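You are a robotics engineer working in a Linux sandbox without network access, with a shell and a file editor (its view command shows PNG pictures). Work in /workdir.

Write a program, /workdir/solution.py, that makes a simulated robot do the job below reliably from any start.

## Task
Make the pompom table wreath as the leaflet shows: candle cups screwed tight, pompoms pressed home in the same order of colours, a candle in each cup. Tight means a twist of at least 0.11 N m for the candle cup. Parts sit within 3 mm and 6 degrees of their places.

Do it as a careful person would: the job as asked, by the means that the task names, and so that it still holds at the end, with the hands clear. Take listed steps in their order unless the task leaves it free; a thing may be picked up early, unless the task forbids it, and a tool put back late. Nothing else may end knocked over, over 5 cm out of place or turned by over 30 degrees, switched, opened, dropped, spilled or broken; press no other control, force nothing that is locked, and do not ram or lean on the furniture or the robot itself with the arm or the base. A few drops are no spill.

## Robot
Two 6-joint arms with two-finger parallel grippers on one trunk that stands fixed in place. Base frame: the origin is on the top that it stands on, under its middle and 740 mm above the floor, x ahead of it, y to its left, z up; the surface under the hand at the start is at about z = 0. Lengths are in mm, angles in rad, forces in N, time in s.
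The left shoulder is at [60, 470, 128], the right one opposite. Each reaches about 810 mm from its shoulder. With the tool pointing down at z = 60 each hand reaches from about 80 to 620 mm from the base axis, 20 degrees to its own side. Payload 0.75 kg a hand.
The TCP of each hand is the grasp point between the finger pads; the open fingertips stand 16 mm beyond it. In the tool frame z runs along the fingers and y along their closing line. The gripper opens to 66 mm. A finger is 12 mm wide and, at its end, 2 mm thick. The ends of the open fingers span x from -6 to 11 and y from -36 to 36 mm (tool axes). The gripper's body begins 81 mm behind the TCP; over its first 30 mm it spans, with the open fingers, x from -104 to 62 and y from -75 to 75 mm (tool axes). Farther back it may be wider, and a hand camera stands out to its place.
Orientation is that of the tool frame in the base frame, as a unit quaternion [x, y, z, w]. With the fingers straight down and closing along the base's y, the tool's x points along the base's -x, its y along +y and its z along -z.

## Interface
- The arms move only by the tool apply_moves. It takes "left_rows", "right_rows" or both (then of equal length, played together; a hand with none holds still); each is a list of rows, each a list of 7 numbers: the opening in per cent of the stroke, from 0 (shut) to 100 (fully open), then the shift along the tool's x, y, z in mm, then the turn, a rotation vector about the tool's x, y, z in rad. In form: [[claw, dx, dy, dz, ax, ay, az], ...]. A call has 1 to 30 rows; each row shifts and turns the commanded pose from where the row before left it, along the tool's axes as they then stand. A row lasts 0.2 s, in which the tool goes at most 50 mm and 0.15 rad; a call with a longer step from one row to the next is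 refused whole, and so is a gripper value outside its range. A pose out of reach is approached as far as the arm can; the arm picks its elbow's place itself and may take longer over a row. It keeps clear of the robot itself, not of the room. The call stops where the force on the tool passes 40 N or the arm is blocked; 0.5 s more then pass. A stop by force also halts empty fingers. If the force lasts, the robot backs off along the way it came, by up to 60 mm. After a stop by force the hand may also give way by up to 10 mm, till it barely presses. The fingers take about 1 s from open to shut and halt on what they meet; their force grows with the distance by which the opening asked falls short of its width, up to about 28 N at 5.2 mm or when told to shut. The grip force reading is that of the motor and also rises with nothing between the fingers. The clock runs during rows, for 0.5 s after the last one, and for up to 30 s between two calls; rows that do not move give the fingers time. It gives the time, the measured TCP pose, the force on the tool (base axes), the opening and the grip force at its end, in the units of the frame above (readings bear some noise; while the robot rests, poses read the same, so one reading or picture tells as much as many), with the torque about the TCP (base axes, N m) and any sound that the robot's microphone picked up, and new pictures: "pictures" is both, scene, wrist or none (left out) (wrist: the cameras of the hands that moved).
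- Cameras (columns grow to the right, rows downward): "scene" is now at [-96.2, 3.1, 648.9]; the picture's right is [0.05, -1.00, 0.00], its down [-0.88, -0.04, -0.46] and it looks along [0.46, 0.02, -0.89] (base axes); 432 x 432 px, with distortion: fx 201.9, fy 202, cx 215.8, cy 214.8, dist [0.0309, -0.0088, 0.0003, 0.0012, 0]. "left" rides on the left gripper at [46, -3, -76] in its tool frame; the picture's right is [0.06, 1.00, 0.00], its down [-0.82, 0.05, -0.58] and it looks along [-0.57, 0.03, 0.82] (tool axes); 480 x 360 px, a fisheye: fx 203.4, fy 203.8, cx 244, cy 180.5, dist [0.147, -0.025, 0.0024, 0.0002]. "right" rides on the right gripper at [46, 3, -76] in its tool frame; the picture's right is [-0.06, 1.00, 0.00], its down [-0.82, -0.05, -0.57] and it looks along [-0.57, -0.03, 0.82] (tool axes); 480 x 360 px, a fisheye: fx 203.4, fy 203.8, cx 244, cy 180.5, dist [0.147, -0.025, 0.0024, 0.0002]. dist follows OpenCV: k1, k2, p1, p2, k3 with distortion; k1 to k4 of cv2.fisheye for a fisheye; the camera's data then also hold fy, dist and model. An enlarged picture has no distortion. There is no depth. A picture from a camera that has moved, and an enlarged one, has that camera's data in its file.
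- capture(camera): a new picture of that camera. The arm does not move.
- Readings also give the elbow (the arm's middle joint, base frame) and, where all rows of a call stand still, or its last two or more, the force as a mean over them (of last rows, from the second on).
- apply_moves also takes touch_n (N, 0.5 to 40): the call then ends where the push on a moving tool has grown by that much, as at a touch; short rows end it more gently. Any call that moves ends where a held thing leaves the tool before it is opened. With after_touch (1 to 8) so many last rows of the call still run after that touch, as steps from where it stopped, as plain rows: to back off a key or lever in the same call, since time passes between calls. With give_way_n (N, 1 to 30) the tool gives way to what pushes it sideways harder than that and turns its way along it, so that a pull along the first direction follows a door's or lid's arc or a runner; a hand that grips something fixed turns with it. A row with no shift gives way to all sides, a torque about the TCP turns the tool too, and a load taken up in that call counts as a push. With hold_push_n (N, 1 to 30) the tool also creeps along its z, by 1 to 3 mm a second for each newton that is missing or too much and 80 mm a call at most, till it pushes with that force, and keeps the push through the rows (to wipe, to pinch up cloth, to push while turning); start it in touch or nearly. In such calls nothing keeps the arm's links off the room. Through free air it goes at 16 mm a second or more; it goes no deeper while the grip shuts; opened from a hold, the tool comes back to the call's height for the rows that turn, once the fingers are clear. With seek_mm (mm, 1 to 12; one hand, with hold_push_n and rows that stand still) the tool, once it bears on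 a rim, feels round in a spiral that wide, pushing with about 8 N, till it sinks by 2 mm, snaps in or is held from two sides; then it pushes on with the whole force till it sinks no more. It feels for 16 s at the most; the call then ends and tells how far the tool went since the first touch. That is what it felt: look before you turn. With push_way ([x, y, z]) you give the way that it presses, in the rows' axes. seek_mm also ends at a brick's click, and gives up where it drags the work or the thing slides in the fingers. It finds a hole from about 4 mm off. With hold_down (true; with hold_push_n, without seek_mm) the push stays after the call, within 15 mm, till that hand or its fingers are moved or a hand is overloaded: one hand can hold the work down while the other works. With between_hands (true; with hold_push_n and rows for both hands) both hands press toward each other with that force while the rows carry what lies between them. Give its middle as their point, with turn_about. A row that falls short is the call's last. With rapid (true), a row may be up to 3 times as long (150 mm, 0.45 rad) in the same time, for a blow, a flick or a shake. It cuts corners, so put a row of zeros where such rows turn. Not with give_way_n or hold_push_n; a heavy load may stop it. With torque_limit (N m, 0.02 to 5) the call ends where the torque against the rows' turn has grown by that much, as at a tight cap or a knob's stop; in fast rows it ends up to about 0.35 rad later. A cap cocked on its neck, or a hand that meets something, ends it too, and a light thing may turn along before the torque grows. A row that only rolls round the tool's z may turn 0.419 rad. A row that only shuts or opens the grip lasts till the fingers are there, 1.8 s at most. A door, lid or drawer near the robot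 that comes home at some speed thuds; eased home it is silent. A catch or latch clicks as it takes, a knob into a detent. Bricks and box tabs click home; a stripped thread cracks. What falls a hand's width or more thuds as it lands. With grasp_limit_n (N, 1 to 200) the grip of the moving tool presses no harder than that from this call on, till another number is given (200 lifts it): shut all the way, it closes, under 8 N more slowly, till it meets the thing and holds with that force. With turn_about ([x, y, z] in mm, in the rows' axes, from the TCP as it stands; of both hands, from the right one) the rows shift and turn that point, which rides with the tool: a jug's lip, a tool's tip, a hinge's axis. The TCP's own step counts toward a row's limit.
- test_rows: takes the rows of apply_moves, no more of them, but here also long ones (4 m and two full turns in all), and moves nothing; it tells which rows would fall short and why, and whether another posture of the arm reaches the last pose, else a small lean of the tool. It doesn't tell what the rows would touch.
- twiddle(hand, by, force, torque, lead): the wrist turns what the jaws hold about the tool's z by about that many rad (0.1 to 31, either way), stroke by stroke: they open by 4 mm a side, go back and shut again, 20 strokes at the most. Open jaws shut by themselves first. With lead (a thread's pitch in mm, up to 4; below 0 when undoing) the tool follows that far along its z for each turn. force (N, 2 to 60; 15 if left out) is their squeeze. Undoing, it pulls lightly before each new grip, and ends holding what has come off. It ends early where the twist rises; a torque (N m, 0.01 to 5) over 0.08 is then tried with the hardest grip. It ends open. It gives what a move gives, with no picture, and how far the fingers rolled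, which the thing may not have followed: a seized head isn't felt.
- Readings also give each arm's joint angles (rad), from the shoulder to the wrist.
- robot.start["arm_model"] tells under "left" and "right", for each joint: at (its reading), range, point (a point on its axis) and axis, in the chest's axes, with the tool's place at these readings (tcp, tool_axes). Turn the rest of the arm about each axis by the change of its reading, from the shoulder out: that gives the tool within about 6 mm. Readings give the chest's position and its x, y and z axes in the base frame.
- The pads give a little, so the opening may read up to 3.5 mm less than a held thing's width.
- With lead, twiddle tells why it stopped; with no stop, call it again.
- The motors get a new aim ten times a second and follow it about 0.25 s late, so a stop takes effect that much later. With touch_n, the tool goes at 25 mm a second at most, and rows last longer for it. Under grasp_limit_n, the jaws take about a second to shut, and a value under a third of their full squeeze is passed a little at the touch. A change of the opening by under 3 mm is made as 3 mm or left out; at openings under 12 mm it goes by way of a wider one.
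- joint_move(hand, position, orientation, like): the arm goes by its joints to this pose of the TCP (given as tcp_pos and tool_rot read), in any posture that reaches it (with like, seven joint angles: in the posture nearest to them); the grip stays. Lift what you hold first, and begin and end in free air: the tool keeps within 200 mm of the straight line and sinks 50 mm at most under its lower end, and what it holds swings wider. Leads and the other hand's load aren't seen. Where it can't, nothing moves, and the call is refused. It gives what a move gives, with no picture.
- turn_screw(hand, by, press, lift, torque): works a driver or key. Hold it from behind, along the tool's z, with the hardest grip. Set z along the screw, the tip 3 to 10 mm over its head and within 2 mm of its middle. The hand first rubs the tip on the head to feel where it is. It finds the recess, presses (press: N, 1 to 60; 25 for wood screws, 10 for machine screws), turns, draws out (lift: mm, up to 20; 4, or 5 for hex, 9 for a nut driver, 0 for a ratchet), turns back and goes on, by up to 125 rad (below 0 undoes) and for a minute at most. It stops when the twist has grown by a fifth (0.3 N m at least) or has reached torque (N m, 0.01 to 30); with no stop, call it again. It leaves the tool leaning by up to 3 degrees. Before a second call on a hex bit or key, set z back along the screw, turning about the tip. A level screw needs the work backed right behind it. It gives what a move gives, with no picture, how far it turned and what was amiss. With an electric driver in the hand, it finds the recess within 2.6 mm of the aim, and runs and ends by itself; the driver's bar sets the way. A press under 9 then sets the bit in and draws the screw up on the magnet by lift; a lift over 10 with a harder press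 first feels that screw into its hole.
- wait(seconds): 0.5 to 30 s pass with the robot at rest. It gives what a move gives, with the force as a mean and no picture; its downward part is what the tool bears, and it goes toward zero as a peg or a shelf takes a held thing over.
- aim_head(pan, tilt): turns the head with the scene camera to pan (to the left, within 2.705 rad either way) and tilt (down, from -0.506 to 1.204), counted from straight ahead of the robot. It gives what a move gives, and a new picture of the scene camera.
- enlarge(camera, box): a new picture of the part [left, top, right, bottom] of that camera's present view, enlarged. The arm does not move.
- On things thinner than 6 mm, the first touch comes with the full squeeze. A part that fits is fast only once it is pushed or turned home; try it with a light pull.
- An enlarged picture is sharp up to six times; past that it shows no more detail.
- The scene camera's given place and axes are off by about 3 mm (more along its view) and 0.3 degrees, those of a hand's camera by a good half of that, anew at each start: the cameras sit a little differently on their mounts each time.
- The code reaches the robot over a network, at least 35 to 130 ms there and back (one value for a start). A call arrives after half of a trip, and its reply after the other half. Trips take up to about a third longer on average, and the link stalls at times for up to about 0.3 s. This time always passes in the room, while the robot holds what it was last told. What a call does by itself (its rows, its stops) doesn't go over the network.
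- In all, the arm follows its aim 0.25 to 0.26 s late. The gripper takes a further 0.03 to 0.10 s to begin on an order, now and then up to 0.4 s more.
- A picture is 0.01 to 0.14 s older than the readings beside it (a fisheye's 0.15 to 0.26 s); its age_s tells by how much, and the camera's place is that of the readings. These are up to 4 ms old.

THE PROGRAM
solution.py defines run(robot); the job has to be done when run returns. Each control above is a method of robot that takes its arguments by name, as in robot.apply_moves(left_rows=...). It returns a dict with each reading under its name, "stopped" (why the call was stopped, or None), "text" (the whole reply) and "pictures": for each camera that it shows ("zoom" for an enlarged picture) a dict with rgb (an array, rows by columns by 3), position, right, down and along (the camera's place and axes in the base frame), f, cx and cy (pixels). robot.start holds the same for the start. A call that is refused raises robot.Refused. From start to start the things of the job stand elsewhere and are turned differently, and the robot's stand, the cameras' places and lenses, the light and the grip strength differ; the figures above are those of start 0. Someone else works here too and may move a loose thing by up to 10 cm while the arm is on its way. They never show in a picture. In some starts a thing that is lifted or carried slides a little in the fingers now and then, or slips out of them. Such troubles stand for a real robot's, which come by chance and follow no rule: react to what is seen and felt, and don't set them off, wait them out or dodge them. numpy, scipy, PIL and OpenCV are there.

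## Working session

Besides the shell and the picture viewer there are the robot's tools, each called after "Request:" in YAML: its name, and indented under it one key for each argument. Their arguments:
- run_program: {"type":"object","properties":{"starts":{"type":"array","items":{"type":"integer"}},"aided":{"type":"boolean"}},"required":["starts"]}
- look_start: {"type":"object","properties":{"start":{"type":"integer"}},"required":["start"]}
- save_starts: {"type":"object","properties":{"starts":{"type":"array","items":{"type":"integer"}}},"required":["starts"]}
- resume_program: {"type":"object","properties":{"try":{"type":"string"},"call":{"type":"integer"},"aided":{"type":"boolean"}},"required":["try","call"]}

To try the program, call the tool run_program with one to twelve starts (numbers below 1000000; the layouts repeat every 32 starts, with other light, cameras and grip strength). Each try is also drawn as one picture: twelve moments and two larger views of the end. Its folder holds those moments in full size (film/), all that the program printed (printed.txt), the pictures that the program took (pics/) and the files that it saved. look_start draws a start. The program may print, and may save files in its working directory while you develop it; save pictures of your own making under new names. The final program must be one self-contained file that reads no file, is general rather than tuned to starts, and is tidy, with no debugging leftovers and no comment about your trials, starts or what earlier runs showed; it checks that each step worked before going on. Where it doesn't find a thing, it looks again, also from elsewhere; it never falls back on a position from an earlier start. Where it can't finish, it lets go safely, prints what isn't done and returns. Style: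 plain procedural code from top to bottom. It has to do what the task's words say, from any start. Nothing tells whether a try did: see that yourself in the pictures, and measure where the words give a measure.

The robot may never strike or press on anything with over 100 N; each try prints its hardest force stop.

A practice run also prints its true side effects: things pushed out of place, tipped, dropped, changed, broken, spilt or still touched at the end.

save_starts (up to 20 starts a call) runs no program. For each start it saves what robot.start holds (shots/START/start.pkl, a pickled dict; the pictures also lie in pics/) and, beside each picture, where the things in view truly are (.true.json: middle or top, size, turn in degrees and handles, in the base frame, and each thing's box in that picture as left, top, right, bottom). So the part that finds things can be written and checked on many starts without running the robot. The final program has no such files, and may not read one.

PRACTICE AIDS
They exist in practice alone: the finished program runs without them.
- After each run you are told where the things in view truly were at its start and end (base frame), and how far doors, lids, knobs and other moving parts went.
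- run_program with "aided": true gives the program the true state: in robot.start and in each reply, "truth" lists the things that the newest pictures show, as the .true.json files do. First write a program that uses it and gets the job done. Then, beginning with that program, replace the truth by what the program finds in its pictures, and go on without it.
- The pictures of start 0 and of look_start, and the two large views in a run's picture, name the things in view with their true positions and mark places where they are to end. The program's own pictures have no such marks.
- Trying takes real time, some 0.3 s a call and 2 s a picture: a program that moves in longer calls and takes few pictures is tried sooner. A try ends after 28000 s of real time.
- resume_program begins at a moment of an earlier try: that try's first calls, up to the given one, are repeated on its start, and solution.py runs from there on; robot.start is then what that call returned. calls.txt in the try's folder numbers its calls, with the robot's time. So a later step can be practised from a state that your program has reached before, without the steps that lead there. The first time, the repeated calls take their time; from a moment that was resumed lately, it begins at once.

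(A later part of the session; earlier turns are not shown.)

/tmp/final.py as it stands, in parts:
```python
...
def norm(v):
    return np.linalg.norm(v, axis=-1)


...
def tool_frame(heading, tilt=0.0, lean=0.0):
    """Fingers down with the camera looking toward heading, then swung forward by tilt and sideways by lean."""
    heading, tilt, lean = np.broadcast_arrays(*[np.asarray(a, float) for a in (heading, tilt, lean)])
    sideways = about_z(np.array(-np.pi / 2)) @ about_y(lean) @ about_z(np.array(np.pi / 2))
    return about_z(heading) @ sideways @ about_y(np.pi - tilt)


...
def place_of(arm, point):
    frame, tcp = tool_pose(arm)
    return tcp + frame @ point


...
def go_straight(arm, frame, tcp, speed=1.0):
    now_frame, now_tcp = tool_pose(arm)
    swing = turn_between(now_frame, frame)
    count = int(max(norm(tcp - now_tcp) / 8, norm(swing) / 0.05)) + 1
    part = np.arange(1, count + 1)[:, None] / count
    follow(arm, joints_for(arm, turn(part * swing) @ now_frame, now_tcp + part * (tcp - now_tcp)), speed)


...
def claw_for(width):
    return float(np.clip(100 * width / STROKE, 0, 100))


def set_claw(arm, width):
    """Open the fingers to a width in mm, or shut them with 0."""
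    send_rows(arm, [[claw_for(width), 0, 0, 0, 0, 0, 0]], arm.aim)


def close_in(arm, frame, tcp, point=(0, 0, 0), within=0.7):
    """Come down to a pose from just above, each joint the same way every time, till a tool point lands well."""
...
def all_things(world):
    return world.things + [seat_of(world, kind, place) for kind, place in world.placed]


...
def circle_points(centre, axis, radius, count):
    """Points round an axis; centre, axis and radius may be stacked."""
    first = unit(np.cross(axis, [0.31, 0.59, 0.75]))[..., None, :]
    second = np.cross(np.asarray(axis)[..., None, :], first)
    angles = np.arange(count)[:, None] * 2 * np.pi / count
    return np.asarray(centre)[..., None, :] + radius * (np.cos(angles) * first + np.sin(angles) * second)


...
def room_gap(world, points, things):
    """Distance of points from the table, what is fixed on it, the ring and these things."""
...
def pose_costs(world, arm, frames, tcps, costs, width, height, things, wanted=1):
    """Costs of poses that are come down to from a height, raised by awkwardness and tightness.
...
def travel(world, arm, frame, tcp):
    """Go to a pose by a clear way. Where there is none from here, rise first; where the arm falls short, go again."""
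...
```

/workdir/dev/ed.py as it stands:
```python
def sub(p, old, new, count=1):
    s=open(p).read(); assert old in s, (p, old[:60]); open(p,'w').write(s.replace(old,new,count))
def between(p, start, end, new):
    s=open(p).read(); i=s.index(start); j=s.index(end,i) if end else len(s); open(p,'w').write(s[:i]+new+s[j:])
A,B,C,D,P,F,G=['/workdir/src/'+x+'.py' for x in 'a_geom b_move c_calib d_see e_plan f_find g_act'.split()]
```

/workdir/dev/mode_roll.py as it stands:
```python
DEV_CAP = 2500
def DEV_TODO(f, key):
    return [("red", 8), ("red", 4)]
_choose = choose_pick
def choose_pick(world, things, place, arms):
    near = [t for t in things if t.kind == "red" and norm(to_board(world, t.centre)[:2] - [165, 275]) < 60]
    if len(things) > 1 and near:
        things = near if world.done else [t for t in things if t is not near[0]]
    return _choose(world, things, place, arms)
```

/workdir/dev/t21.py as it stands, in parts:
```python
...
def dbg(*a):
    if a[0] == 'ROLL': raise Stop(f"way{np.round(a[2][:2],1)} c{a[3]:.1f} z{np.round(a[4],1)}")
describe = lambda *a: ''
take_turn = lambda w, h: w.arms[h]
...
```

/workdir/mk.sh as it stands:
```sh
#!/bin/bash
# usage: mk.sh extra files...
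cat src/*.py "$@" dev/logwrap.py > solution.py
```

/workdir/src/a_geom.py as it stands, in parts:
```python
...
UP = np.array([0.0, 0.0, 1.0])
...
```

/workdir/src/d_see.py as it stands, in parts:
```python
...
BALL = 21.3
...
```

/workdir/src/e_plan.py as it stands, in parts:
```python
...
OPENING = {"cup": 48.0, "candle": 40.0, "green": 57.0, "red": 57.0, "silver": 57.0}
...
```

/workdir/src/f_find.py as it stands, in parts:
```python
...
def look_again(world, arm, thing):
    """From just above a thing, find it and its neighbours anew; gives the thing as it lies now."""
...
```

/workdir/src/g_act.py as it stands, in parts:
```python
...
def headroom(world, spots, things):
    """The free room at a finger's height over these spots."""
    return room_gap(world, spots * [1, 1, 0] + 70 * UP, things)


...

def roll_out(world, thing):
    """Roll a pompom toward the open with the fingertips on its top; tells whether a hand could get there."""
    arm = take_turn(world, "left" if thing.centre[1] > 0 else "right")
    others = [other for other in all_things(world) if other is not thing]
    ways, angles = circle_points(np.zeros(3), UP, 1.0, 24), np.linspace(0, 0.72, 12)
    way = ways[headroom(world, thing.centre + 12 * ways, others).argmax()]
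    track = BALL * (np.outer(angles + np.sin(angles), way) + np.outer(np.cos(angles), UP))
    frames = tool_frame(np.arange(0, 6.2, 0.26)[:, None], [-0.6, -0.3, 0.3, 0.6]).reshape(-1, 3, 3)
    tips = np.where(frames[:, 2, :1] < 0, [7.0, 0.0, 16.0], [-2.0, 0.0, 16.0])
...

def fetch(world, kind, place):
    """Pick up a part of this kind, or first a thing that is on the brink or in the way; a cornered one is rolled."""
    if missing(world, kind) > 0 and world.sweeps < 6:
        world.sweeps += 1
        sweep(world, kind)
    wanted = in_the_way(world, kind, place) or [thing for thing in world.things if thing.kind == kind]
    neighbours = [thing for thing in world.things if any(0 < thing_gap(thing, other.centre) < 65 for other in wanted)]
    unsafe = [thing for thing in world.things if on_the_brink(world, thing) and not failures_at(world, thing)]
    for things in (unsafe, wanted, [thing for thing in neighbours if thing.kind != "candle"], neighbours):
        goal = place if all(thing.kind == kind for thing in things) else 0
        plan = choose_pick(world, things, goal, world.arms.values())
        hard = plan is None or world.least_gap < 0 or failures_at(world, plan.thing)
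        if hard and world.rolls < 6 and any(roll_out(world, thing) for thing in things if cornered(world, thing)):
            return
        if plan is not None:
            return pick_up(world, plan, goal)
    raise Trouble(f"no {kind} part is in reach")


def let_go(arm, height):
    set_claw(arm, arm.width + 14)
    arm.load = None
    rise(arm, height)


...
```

```bash
cd /workdir && ls runs | tail -8; ls runs/025* | head -20
```

```text
024_start1018
024_start1019
024_start1020
024_start1021
025_start1019
025_start27
025_start59
025_start91
runs/025_start1019:
calls.txt
dbg.txt
film
film.png
keep.pkl
log.pkl
pics
printed.txt
solution.py

runs/025_start27:
calls.txt
dbg.txt
film
film.png
keep.pkl
log.pkl
pics
printed.txt
```

```bash
cd /workdir && cat src/a_geom.py; cat dev/t20.py; cat dev/t21.py
```

```text
from types import SimpleNamespace

import cv2
import numpy as np
from scipy.linalg import block_diag
from scipy.spatial.transform import Rotation

UP = np.array([0.0, 0.0, 1.0])
SIDE = {"left": 1.0, "right": -1.0}

# The arm: link lengths and joint ranges (waist, shoulder, elbow, forearm, pitch, roll).
UPPER_ARM = np.array([60.0, 0.0, 300.0])
FOREARM = 300.0
HAND = 200.0
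Q_LOW = np.array([-3.05, -1.81, 0.035, -3.05, -1.83, -3.05])
Q_HIGH = np.array([3.05, 1.22, 3.10, 3.05, 2.19, 3.05])
STRAIGHT_ELBOW = np.arctan2(UPPER_ARM[0], UPPER_ARM[2])
LIFT = np.array([0.0, 1.0, 0.0, 0.0, 0.0, 0.0])
STROKE = 66.0


def unit(v):
    v = np.asarray(v, float)
    return v / np.maximum(np.linalg.norm(v, axis=-1, keepdims=True), 1e-12)


def norm(v):
    return np.linalg.norm(v, axis=-1)


def turn(vector):
    return Rotation.from_rotvec(vector).as_matrix()


def turn_between(a, b):
    """Rotation vector that takes the frame a to the frame b."""
    return Rotation.from_matrix(b @ np.swapaxes(a, -1, -2)).as_rotvec()


def about_y(a):
    c, s, o = np.cos(a), np.sin(a), np.zeros_like(a)
    return np.stack([c, o, s, o, o + 1, o, -s, o, c], -1).reshape(np.shape(a) + (3, 3))


def about_z(a):
    c, s, o = np.cos(a), np.sin(a), np.zeros_like(a)
    return np.stack([c, -s, o, s, c, o, o, o, o + 1], -1).reshape(np.shape(a) + (3, 3))


def shoulder_of(hand):
    return np.array([60.0, 470.0 * SIDE[hand], 128.0])


def chain(hand, q):
    """Tool frame, TCP, elbow, wrist and joint axes for joint angles of shape (..., 6)."""
    q, s = np.asarray(q, float), SIDE[hand]
    waist = about_z(-s * q[..., 0])
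    upper = waist @ about_y(q[..., 1])
    fore = upper @ about_y(q[..., 2])
    twisted = fore @ about_z(-s * q[..., 3])
    frame = twisted @ about_y(q[..., 4]) @ about_z(-s * q[..., 5])
    elbow = shoulder_of(hand) + upper @ UPPER_ARM
    wrist = elbow + FOREARM * fore[..., 2]
    axes = [-s * waist[..., 2], waist[..., 1], waist[..., 1], -s * fore[..., 2], twisted[..., 1], -s * frame[..., 2]]
    return frame, wrist + HAND * frame[..., 2], elbow, wrist, np.stack(axes, -2)


def jacobian(hand, q, point=None):
    _, tcp, elbow, wrist, axes = chain(hand, q)
    pivots = np.array([shoulder_of(hand)] * 2 + [elbow] + [wrist] * 3)
    return np.r_[np.cross(axes, (tcp if point is None else point) - pivots).T, axes.T]


def solve_joints(hand, frame, tcp):
    """Joint angles with the elbow up and the wrist bent forward; NaN where out of reach."""
    s, upper = SIDE[hand], norm(UPPER_ARM)
    w = tcp - HAND * frame[..., 2] - shoulder_of(hand)
    out, heading = np.hypot(w[..., 0], w[..., 1]), np.arctan2(w[..., 1], w[..., 0])
    cosine = (out ** 2 + w[..., 2] ** 2 - upper ** 2 - FOREARM ** 2) / (2 * upper * FOREARM)
    knee = np.arccos(np.where(np.abs(cosine) <= 1, cosine, np.nan))
    lean = np.arctan2(out, w[..., 2]) - np.arctan2(FOREARM * np.sin(knee), upper + FOREARM * np.cos(knee))
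    m = np.swapaxes(about_z(heading) @ about_y(lean + knee), -1, -2) @ frame
    return np.stack([-s * heading, lean - STRAIGHT_ELBOW, knee + STRAIGHT_ELBOW,
                     -s * np.arctan2(m[..., 1, 2], m[..., 0, 2]), np.arccos(np.clip(m[..., 2, 2], -1, 1)),
                     -s * np.arctan2(m[..., 2, 1], -m[..., 2, 0])], -1)


def weight_torque(hand, q):
    """Torque (N m) that the arm's own weight puts on each joint."""
    frame, _, elbow, wrist, axes = chain(hand, q)
    base = shoulder_of(hand)
    masses = [(0.8, (base + elbow) / 2), (0.7, (elbow + wrist) / 2), (0.9, wrist + 85 * frame[..., 2])]
    torques = []
    for joint, (pivot, first) in enumerate([(base, 0), (base, 0), (elbow, 1), (wrist, 2), (wrist, 2), (wrist, 2)]):
        lever = sum(mass * (centre - pivot) for mass, centre in masses[first:])
        torques.append(0.00981 * (np.cross(lever, -UP) * axes[..., joint, :]).sum(-1))
    return np.stack(torques, -1)


def tool_frame(heading, tilt=0.0, lean=0.0):
    """Fingers down with the camera looking toward heading, then swung forward by tilt and sideways by lean."""
    heading, tilt, lean = np.broadcast_arrays(*[np.asarray(a, float) for a in (heading, tilt, lean)])
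    sideways = about_z(np.array(-np.pi / 2)) @ about_y(lean) @ about_z(np.array(np.pi / 2))
    return about_z(heading) @ sideways @ about_y(np.pi - tilt)


# A view is a picture as the robot gives it, with the camera's true frame and place added.

def given_frame(picture):
    u, _, vt = np.linalg.svd(np.array([picture["right"], picture["down"], picture["along"]], float).T)
    return u @ vt


def project(view, points):
    c = (np.asarray(points, float) - view["eye"]) @ view["frame"]
    model, k = view.get("model"), view.get("dist")
    if model == "fisheye":
        radius = np.hypot(c[..., 0], c[..., 1]) + 1e-12
        angle = np.arctan2(radius, c[..., 2])
        a2 = np.minimum(angle * angle, 3.0)
        scale = angle * (1 + a2 * (k[0] + a2 * (k[1] + a2 * (k[2] + a2 * k[3])))) / radius
        x, y = c[..., 0] * scale, c[..., 1] * scale
    else:
        depth = np.maximum(c[..., 2], 1e-3)
        x, y = c[..., 0] / depth, c[..., 1] / depth
        if model == "radial":
            r2 = np.minimum(x * x + y * y, 3.0)
            scale = 1 + r2 * (k[0] + r2 * (k[1] + r2 * k[4]))
            x, y = (x * scale + 2 * k[2] * x * y + k[3] * (r2 + 2 * x * x),
                    y * scale + k[2] * (r2 + 2 * y * y) + 2 * k[3] * x * y)
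    return np.stack([view["f"] * x + view["cx"], view.get("fy", view["f"]) * y + view["cy"]], -1)


def rays(view, pixels):
    pixels = np.asarray(pixels, float)
    model, k = view.get("model"), view.get("dist")
    x = (pixels[..., 0] - view["cx"]) / view["f"]
    y = (pixels[..., 1] - view["cy"]) / view.get("fy", view["f"])
    if model == "fisheye":
        radius = np.hypot(x, y) + 1e-12
        angle = radius
        for _ in range(10):
            a2 = angle * angle
            angle = radius / (1 + a2 * (k[0] + a2 * (k[1] + a2 * (k[2] + a2 * k[3]))))
        local = np.stack([x / radius * np.sin(angle), y / radius * np.sin(angle), np.cos(angle)], -1)
    else:
        x0, y0 = x, y
        for _ in range(8 if model == "radial" else 0):
            r2 = x * x + y * y
            scale = 1 + r2 * (k[0] + r2 * (k[1] + r2 * k[4]))
            x, y = ((x0 - 2 * k[2] * x * y - k[3] * (r2 + 2 * x * x)) / scale,
                    (y0 - k[2] * (r2 + 2 * y * y) - 2 * k[3] * x * y) / scale)
        local = unit(np.stack([x, y, np.ones_like(x)], -1))
    return local @ view["frame"].T


def at_height(view, pixels, z):
    ray = rays(view, pixels)
    return view["eye"] + ray * ((z - view["eye"][2]) / np.minimum(ray[..., 2], -1e-6))[..., None]


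def sample(image, pixels):
    """Image values at pixel places of any shape; zero outside the image."""
    pixels = np.asarray(pixels, np.float32)
    flat = np.clip(pixels.reshape(-1, 2), -9, 9999)
    padded = np.zeros(((len(flat) // 256 + 1) * 256, 2), np.float32)
    padded[:len(flat)] = flat
    grid = padded.reshape(-1, 256, 2)
    values = cv2.remap(image, grid[..., 0], grid[..., 1], cv2.INTER_LINEAR)
    return values.reshape((-1,) + image.shape[2:])[:len(flat)].reshape(pixels.shape[:-1] + image.shape[2:])


def in_picture(view, pixels, border=2):
    rows, columns = view["rgb"].shape[:2]
    return ((pixels[..., 0] > border) & (pixels[..., 0] < columns - 1 - border)
            & (pixels[..., 1] > border) & (pixels[..., 1] < rows - 1 - border))


import pickle, time, sys, glob
def dbg(*a): pass
def keep(*a): pass
exec("".join(open(p).read() for p in sorted(glob.glob('/workdir/src/*.py'))))
start = pickle.load(open('/workdir/shots/27/start.pkl', 'rb'))
robot = SimpleNamespace(start=start)
def mkworld(things):
    w = SimpleNamespace(robot=robot, arms={h: make_arm(robot, h) for h in ('right', 'left')}, things=[], placed={}, done=set(), failures=[], least_gap=0.0,
                        origin=np.array([381., 18, 0]), yaw=0.0, ring=np.array([381., 18, 0]))
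    for a in w.arms.values(): a.parked = True
    w.things = [make_thing(k, on_board(w, c), a) for k, c, a in things]
    return w
def best_gap(w, arm, thing):
    for g in (3.0, 0.0, -2.5, -5.0):
        w.least_gap = g
        p = plan_pick(w, arm, thing, 0)
        if np.isfinite(p.cost): return f"{g:+.0f}/s{p.load.axis[1]:+.2f}"
    return '   none '
if __name__ == '__main__':
  for sides in ([0, 0.2, -0.2, 0.4, -0.4, 0.65, -0.65], [0, 0.2, -0.2, 0.4, -0.4, 0.65, -0.65, 0.9, -0.9], [0, 0.2, -0.2, 0.4, -0.4, 0.65, -0.65, 0.9, -0.9, 1.1, -1.1]):
    SIDEWAYS = sides
    print(max(sides))
    for x, y in ((170, 269), (175, 269), (180, 269), (180, 400), (180, 100)):
        row = []; t = time.time()
        for az in (90, 110, 135, 180, 250, 270):
            w = mkworld([('red', [x, y, 30.3], [np.cos(np.radians(az)), np.sin(np.radians(az)), 0])])
            row.append(best_gap(w, w.arms['left'], w.things[0]))
        print(x, y, *row, round(time.time() - t))
exec(open('/workdir/dev/t20.py').read().split("if __name__")[0])
class Stop(Exception): pass
def dbg(*a):
    if a[0] == 'ROLL': raise Stop(f"way{np.round(a[2][:2],1)} c{a[3]:.1f} z{np.round(a[4],1)}")
describe = lambda *a: ''
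take_turn = lambda w, h: w.arms[h]
def base(p): return np.array(p, float) - [381, 18, 0]
cases = [[x, y, 30.3] for x, y in ((160, 269), (170, 269), (181, 269), (181, 215), (181, 400), (181, 430))] + [[175, 470, 21.3], [180, 100, 30.3]]
cases += [base([60 + r * np.cos(a), s * (470 + r * np.sin(a)), 21.3]) for r in (112, 125) for a in (0, -0.7, -1.5) for s in (1,)] + [base([72, 20, 21.3]), base([50, -55, 21.3])]
for c in cases:
    w = mkworld([('red', c, [0, 1, 0])] + [('candle', h * [1, 1, 0] + 59 * UP, -UP) for h in STAND_HOLES]); w.rolls = 0
    g = best_gap(w, w.arms['left' if w.things[0].centre[1] > 0 else 'right'], w.things[0])
    try: r = roll_out(w, w.things[0])
    except Stop as e: r = e
    print(np.round(c), bool(cornered(w, w.things[0])), g, r)
```

```bash
cd /workdir && grep -h "ROLL\|rolled\|PICK\|TROUBLE" runs/025_start27/dbg.txt | cut -c1-230 | head -40; ls runs/025_start27/film; ls runs/025_start27/pics | head -70 | tr '\n' ' '; sed -n 1,60p src/c_calib.py
```

```text
[52] PICK right red(-114.8,-205.1,49.9 c2.0) 0.214 32.0 0.0 0.0
[88] ROLL red(168.5,264.4,30.2 T86/99 c2.0) [-1.0, -0.04, 0.0] 0.006 [0.3, 0.0, -0.96] [0.0, 1.0, 0.0] [7.0, 0.0, 16.0]
[95] rolled [0.4, 1.91, 4.91]
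[110] ROLL red(169.8,264.5,30.3 T86/99 c2.0) [-1.0, -0.04, 0.0] 0.006 [0.3, 0.0, -0.96] [0.0, 1.0, 0.0] [7.0, 0.0, 16.0]
[117] rolled [-1.46, 1.24, 4.0]
[132] ROLL red(169.0,263.2,30.5 T87/86 c2.0) [-1.0, -0.04, 0.0] 0.006 [0.3, 0.0, -0.96] [0.0, 1.0, 0.0] [7.0, 0.0, 16.0]
[139] rolled [-1.49, 0.99, 5.05]
[154] PICK left red(172.2,263.0,30.3 T116/118 c2.0) 15.967 168.0 0.605 0.0
[158] TROUBLE the red part can't be gripped where it lies
[172] ROLL red(172.1,262.9,30.4 T116/118 c2.0) [-1.0, -0.04, 0.0] 0.006 [0.3, 0.0, -0.96] [0.0, 1.0, 0.0] [7.0, 0.0, 16.0]
[179] rolled [0.73, 1.68, 5.47]
[194] ROLL red(169.3,263.4,30.4 T94/87 c2.0) [-1.0, -0.04, 0.0] 0.006 [0.3, 0.0, -0.96] [0.0, 1.0, 0.0] [7.0, 0.0, 16.0]
[202] rolled [-1.03, 1.14, 4.67]
[217] ROLL red(171.4,264.1,30.4 T94/87 c2.0) [-1.0, -0.04, 0.0] 0.006 [0.3, 0.0, -0.96] [0.0, 1.0, 0.0] [7.0, 0.0, 16.0]
[224] rolled [0.81, 1.65, 6.75]
[239] PICK left sil(-40.1,206.0,50.3 c2.0) 0.188 32.0 0.0 0.0
[253] PICK left cup(119.8,205.1,24.0 c2.5) 7.143 0.0 0.0 0.0
[268] TROUBLE no red part is in reach
[286] TROUBLE no red part is in reach
[302] TROUBLE no red part is in reach
[318] TROUBLE no red part is in reach
[334] TROUBLE no red part is in reach
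[350] TROUBLE no red part is in reach
[366] TROUBLE no red part is in reach
00_0s.png
01_20s.png
02_38s.png
03_64s.png
04_84s.png
05_107s.png
06_131s.png
07_178s.png
08_220s.png
09_273s.png
10_330s.png
11_402s.png
000_left.json 000_left.png 000_right.json 000_right.png 000_scene.json 000_scene.png 006_scene.json 006_scene.png 007_zoom.json 007_zoom.png 008_zoom.json 008_zoom.png 009_zoom.json 009_zoom.png 010_zoom.json 010_zoom.png 011_zoom.json 011_zoom.png 012_zoom.json 012_zoom.png 013_zoom.json 013_zoom.png 014_zoom.json 014_zoom.png 015_zoom.json 015_zoom.png 016_zoom.json 016_zoom.png 017_zoom.json 017_zoom.png 018_zoom.json 018_zoom.png 019_zoom.json 019_zoom.png 020_zoom.json 020_zoom.png 021_zoom.json 021_zoom.png 025_right.json 025_right.png 029_right.json 029_right.png 033_right.json 033_right.png 037_right.json 037_right.png 040_right.json 040_right.png 045_left.json 045_left.png 049_left.json 049_left.png 053_left.json 053_left.png 057_left.json 057_left.png 060_left.json 060_left.png 066_right.json 066_right.png 067_zoom.json 067_zoom.png 077_zoom.json 077_zoom.png 080_right.json 080_right.png 099_right.json 099_right.png 110_left.json 110_left.png # ---------------------------------------------------------------------------------------------------------------------
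# The kit's board, in its own axes: the origin under the ring's middle, x away from the robot.

BOARD_TOP, RING_TOP, RACK_TOP, STAND_TOP = 9.0, 31.0, 28.0, 33.0
RING_RADIUS, RING_INNER, RING_OUTER = 118.0, 91.0, 145.0
CHAMFER = 1.2
# The ring's 16 places are counted anticlockwise from its far side.
PLACE_ANGLES = np.radians(22.5 * np.arange(16))
PLACES = np.c_[RING_RADIUS * np.cos(PLACE_ANGLES), RING_RADIUS * np.sin(PLACE_ANGLES), np.full(16, RING_TOP)]
STUDS = [2, 6, 10, 14]
HOLES = [place for place in range(16) if place not in STUDS]
RING_HOLES = PLACES[HOLES]
RACK_HOLES = np.array([[x, y, RACK_TOP] for y in (205, 280, -205, -280) for x in (-115, -40, 35)])
STAND_HOLES = np.array([[x, y, STAND_TOP] for y in (365, -365) for x in (-90, 10)])
# Blocks, each as its middle, its half sizes and its top: the mat, racks and stands, and what stands around the board.
BLOCKS = ([((7.5, 0), (182.5, 440), BOARD_TOP)] + [((-40, y), (95, 20), RACK_TOP) for y in (205, 280, -205, -280)]
          + [((-40, y), (75, 25), STAND_TOP) for y in (365, -365)])
CLUTTER = [((297, 351), (101, 139), 72), ((326, 320), (72, 90), 125),
           ((0, 900), (600, 210), 250), ((0, -900), (600, 210), 250)]
LEAFLET = np.array([[200, -214, 0], [200, 214, 0], [355, 214, 258], [355, -214, 258]], float)
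# The leaflet's steps in their order, each with its places on the ring.
STEPS = {"cup": STUDS, "green": [3, 7, 11, 15], "red": [12, 4, 8, 0], "silver": [1, 5, 9, 13], "candle": STUDS}


def on_board(world, points):
    return np.asarray(points, float) @ about_z(np.array(world.yaw)).T + world.origin


def on_ring(ring, points):
    return np.asarray(points, float) @ about_z(np.array(ring[2])).T + [ring[0], ring[1], 0]


def all_holes(world, ring):
    """The middles of the dark spots that the holes make, which lie a little below their rims."""
    return np.r_[on_ring(ring, RING_HOLES) - CHAMFER * UP, on_board(world, RACK_HOLES) - 0.6 * UP]


def to_board(world, points):
    return (np.asarray(points, float) - world.origin) @ about_z(np.array(world.yaw))


def plan_grid(middle, half, step, z):
    """Points of a level patch, as an image whose columns run along x and rows along y."""
    xs = middle[0] + np.arange(-half[0], half[0] + step / 2, step)
    ys = middle[1] + np.arange(-half[1], half[1] + step / 2, step)
    return np.stack(np.broadcast_arrays(xs[None, :], ys[:, None], np.array(float(z))), -1)


def disc(radius):
    return cv2.getStructuringElement(cv2.MORPH_ELLIPSE, (2 * int(radius) + 1,) * 2)


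def find_holes(view, middle, half):
    """Pixel places of the small dark round spots in the wood, looked for in a plan of the picture."""
    step = 0.75
    grid = plan_grid(middle, half, step, RING_TOP)
    plan = cv2.GaussianBlur(sample(view["rgb"], project(view, grid)).astype(np.float32), (0, 0), 1.0)
    red = plan[..., 0]
    around = cv2.morphologyEx(red, cv2.MORPH_CLOSE, np.ones((19, 19), np.uint8))
    wood = (red > 1.3 * plan[..., 2]) & (plan[..., 1] > 0.62 * red) & (red > 60)
```

View /workdir/runs/025_start27/film.png

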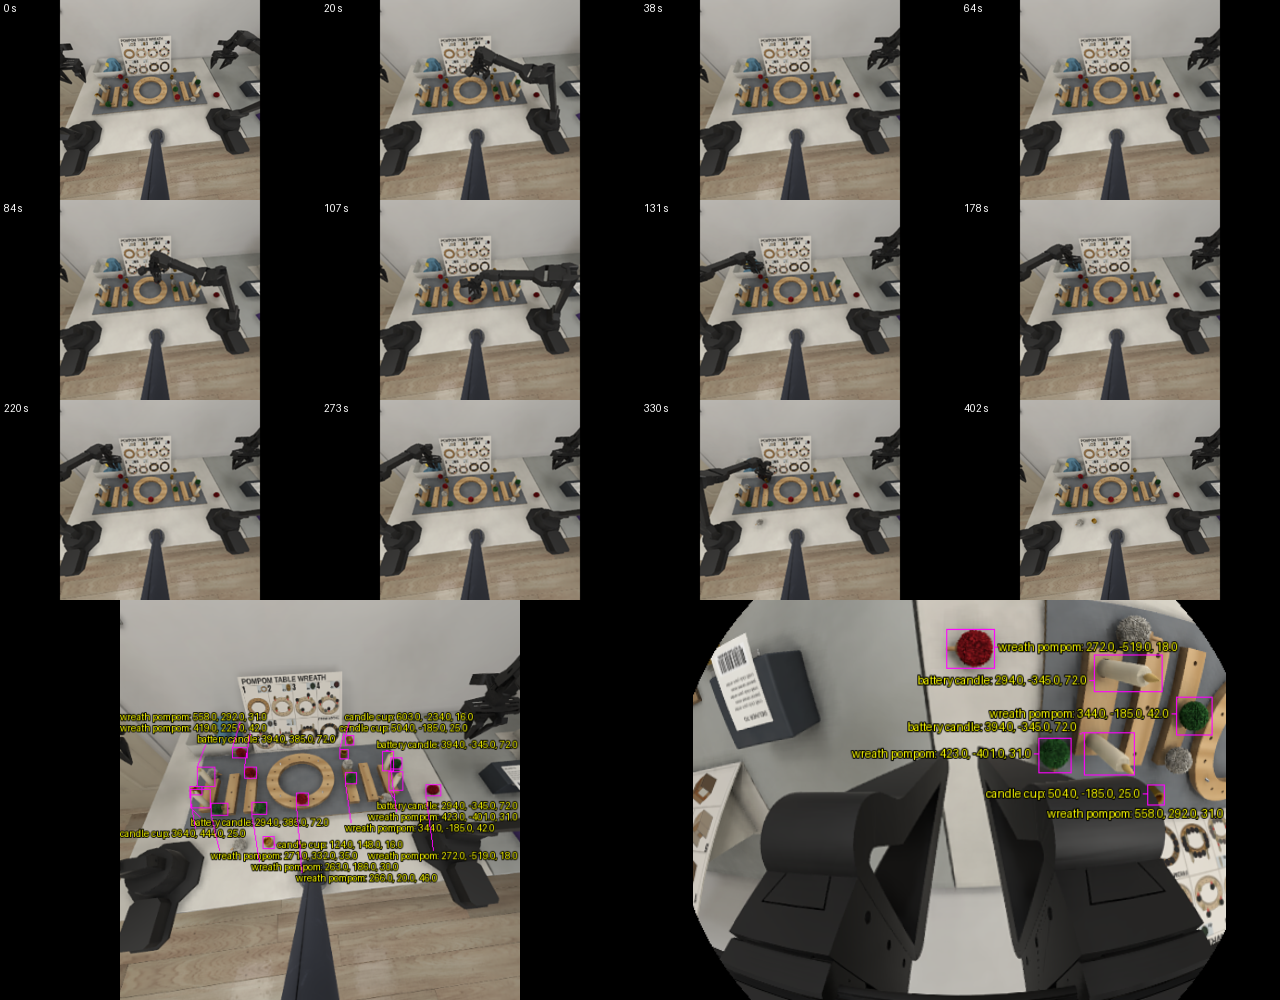

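```bash
cd /workdir && cp -r src src_old7 && cat > /tmp/e1.py <<'EOF'
exec(open('dev/ed.py').read())
s = open(G).read()
a, b = s.index("def roll_out("), s.index("def fetch(")
new = '''def draw_out(world, thing):
    """Nip a pompom above its peg, wherever that points, and draw it into the open; tells whether a hand gets there."""
    arm = take_turn(world, "left" if thing.centre[1] > 0 else "right")
    others = [other for other in all_things(world) if other is not thing]
    goals = circle_points(thing.centre, UP, 40.0, 24)
    goal = goals[np.argmax(headroom(world, goals, others) + 3 * np.minimum(room_gap(world, goals, others), BALL))]
    frames = tool_frame(np.arange(0, 6.2, 0.13)[:, None], [-0.6, -0.3, 0.0, 0.3, 0.6]).reshape(-1, 3, 3)
    nip, opening, planned = np.array([2.5, 0.0, 12.0]), OPENING[thing.kind], thing.centre
    costs, world.least_gap = 1 + frames[:, 2, 2], -2.5
    for spot in (planned, goal):
        costs = pose_costs(world, arm, frames, spot - frames @ nip, costs, opening, 65, others, len(frames))
    if not np.isfinite(costs.min()):
        return False
    frame = frames[costs.argmin()]
    dbg("DRAW", describe(world, thing), goal - planned, costs.min(), frame[:, 2], frame[:, 1])
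    arm.claw, world.draws = claw_for(opening), world.draws + 1
    travel(world, arm, frame, planned - frame @ nip + 65 * UP)
    centre = look_again(world, arm, thing).centre
    if norm(centre - planned) < 12:
        go_straight(arm, frame, centre - frame @ nip + 4 * UP, 0.2)
        close_in(arm, frame, centre - frame @ nip, nip, 1.5)
        set_claw(arm, 0)
        dbg("nipped", arm.width, place_of(arm, nip) - centre)
        go_straight(arm, frame, goal - frame @ nip + 2 * UP, 0.15)
        dbg("drawn", arm.width, place_of(arm, nip) - goal)
        let_go(arm, 60)
        world.upset = True
    return True


'''
open(G, 'w').write(s[:a] + new + s[b:])
sub(G, "world.rolls < 6 and any(roll_out(world, thing)", "world.draws < 6 and any(draw_out(world, thing)")
sub(G, "a cornered one is rolled.", "a cornered one is freed.")
sub(G, "rolls=0", "draws=0")
EOF
python /tmp/e1.py && sed -e "s/'ROLL'/'DRAW'/; s/roll_out/draw_out/; s/w.rolls/w.draws/; s/c{a\[3\]:.1f} z{np.round(a\[4\],1)}/c{a[3]:.1f} z{np.round(a[4],1)} y{np.round(a[5],1)}/" dev/t21.py > dev/t22.py && python dev/t22.py; grep -n "def look_again" -A32 src/f_find.py; grep -n "def circle_points" -A8 src/*.py
```

```text
[160. 269.  30.] True -2/s-0.39 way[-35.4  18.6] c0.0 z[ 0.3  0.  -1. ] y[0. 1. 0.]
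[170. 269.  30.] True    none  way[-39.    8.8] c0.0 z[ 0.3  0.  -1. ] y[0. 1. 0.]
[181. 269.  30.] True    none  way[-40.   -1.6] c1.6 z[ 0.6  0.  -0.8] y[0. 1. 0.]
[181. 215.  30.] True -2/s-0.61 way[-40.   -1.6] c0.0 z[ 0.3  0.1 -1. ] y[-0.3  1.   0. ]
[181. 400.  30.] True    none  way[-40.   -1.6] c4.6 z[ 0.6  0.1 -0.8] y[-0.1  1.   0. ]
[181. 430.  30.] True    none  way[-40.   -1.6] c6.8 z[ 0.3  0.  -1. ] y[ 0.1 -1.   0. ]
[175. 470.  21.] True    none  way[-40.   -1.6] c0.8 z[ 0.3  0.  -1. ] y[0. 1. 0.]
[180. 100.  30.] False -2/s-0.61 way[-21.4  33.8] c0.0 z[ 0.2 -0.2 -1. ] y[0.5 0.8 0. ]
[-209.  452.   21.] True    none  False
[-235.  380.   21.] True    none  False
[-313.  340.   21.] True    none  False
[-196.  452.   21.] True    none  way[38.2 11.9] c0.2 z[-0.6 -0.1 -0.8] y[-0.1  1.   0. ]
[-225.  371.   21.] True -2/s+0.61 way[ 29.4 -27.1] c0.8 z[-0.3  0.5 -0.8] y[0.8 0.6 0. ]
[-312.  327.   21.] True +3/s+0.00 way[  1.6 -40. ] c0.2 z[ 0.   0.6 -0.8] y[ 1. -0.  0.]
[-309.    2.   21.] True    none  way[38.2 11.9] c0.2 z[-0.6  0.  -0.8] y[0. 1. 0.]
[-331.  -73.   21.] True +3/s+0.61 way[ 29.4 -27.1] c0.4 z[-0.5  0.3 -0.8] y[0.5 0.8 0. ]
158:def look_again(world, arm, thing):
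159-    """From just above a thing, find it and its neighbours anew; gives the thing as it lies now."""
160-    view = look(world, arm)
161-    stand = min(on_board(world, STAND_HOLES), key=lambda hole: norm(hole - thing.centre))
162-    in_stand = thing.kind == "candle" and norm((stand - thing.centre)[:2]) < 5
163-    kinds = ("cup",) + COLOURS
164-    if thing.kind == "candle" and not in_stand:
165-        forget(world, thing)
166-        kinds = ("candle",) + kinds
167-    seen = find_things(world, view, thing.centre, (130, 130), kinds)
168-    for other in seen:
169-        known = nearest(world.things, other, 25)
170-        if known is not None and other.kind in COLOURS:
171-            known.centre = other.centre
172-        elif known is None or known is thing:
173-            if known is thing and abs(other.axis @ thing.axis) > 0.8:
174-                other.axis, other.votes = other.axis * np.sign(other.axis @ thing.axis), thing.votes
175-            forget(world, known)
176-            note_thing(world, view, other)
177-    if in_stand:
178-        fitted, share = fit_thing(world, view, thing)
179-        dbg("stand", share, fitted.centre - thing.centre)
180-        if share > 0.35 and norm(fitted.centre - thing.centre) < 8:
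181-            return thing
182-    elif thing.kind in COLOURS and nearest(seen, thing, 1e-6):
183-        return refine(world, arm, thing)
184-    forget(world, thing)
185-    others = [other for other in seen if any(other is listed for listed in world.things)]
186-    found = nearest(others, thing, 140)
187-    if found is None:
188-        raise Trouble(f"the {thing.kind} part isn't where it was seen")
189-    return refine(world, arm, found)
190-
src/d_see.py:110:def circle_points(centre, axis, radius, count):
src/d_see.py-111-    """Points round an axis; centre, axis and radius may be stacked."""
src/d_see.py-112-    first = unit(np.cross(axis, [0.31, 0.59, 0.75]))[..., None, :]
src/d_see.py-113-    second = np.cross(np.asarray(axis)[..., None, :], first)
src/d_see.py-114-    angles = np.arange(count)[:, None] * 2 * np.pi / count
src/d_see.py-115-    return np.asarray(centre)[..., None, :] + radius * (np.cos(angles) * first + np.sin(angles) * second)
src/d_see.py-116-
src/d_see.py-117-
src/d_see.py-118-def outline(view, shape, centre, axis, count=80):
```

```bash
cd /workdir && ./mk.sh dev/mode_roll.py && python -c "import ast;ast.parse(open('solution.py').read())"
```

```text
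(no output)
```

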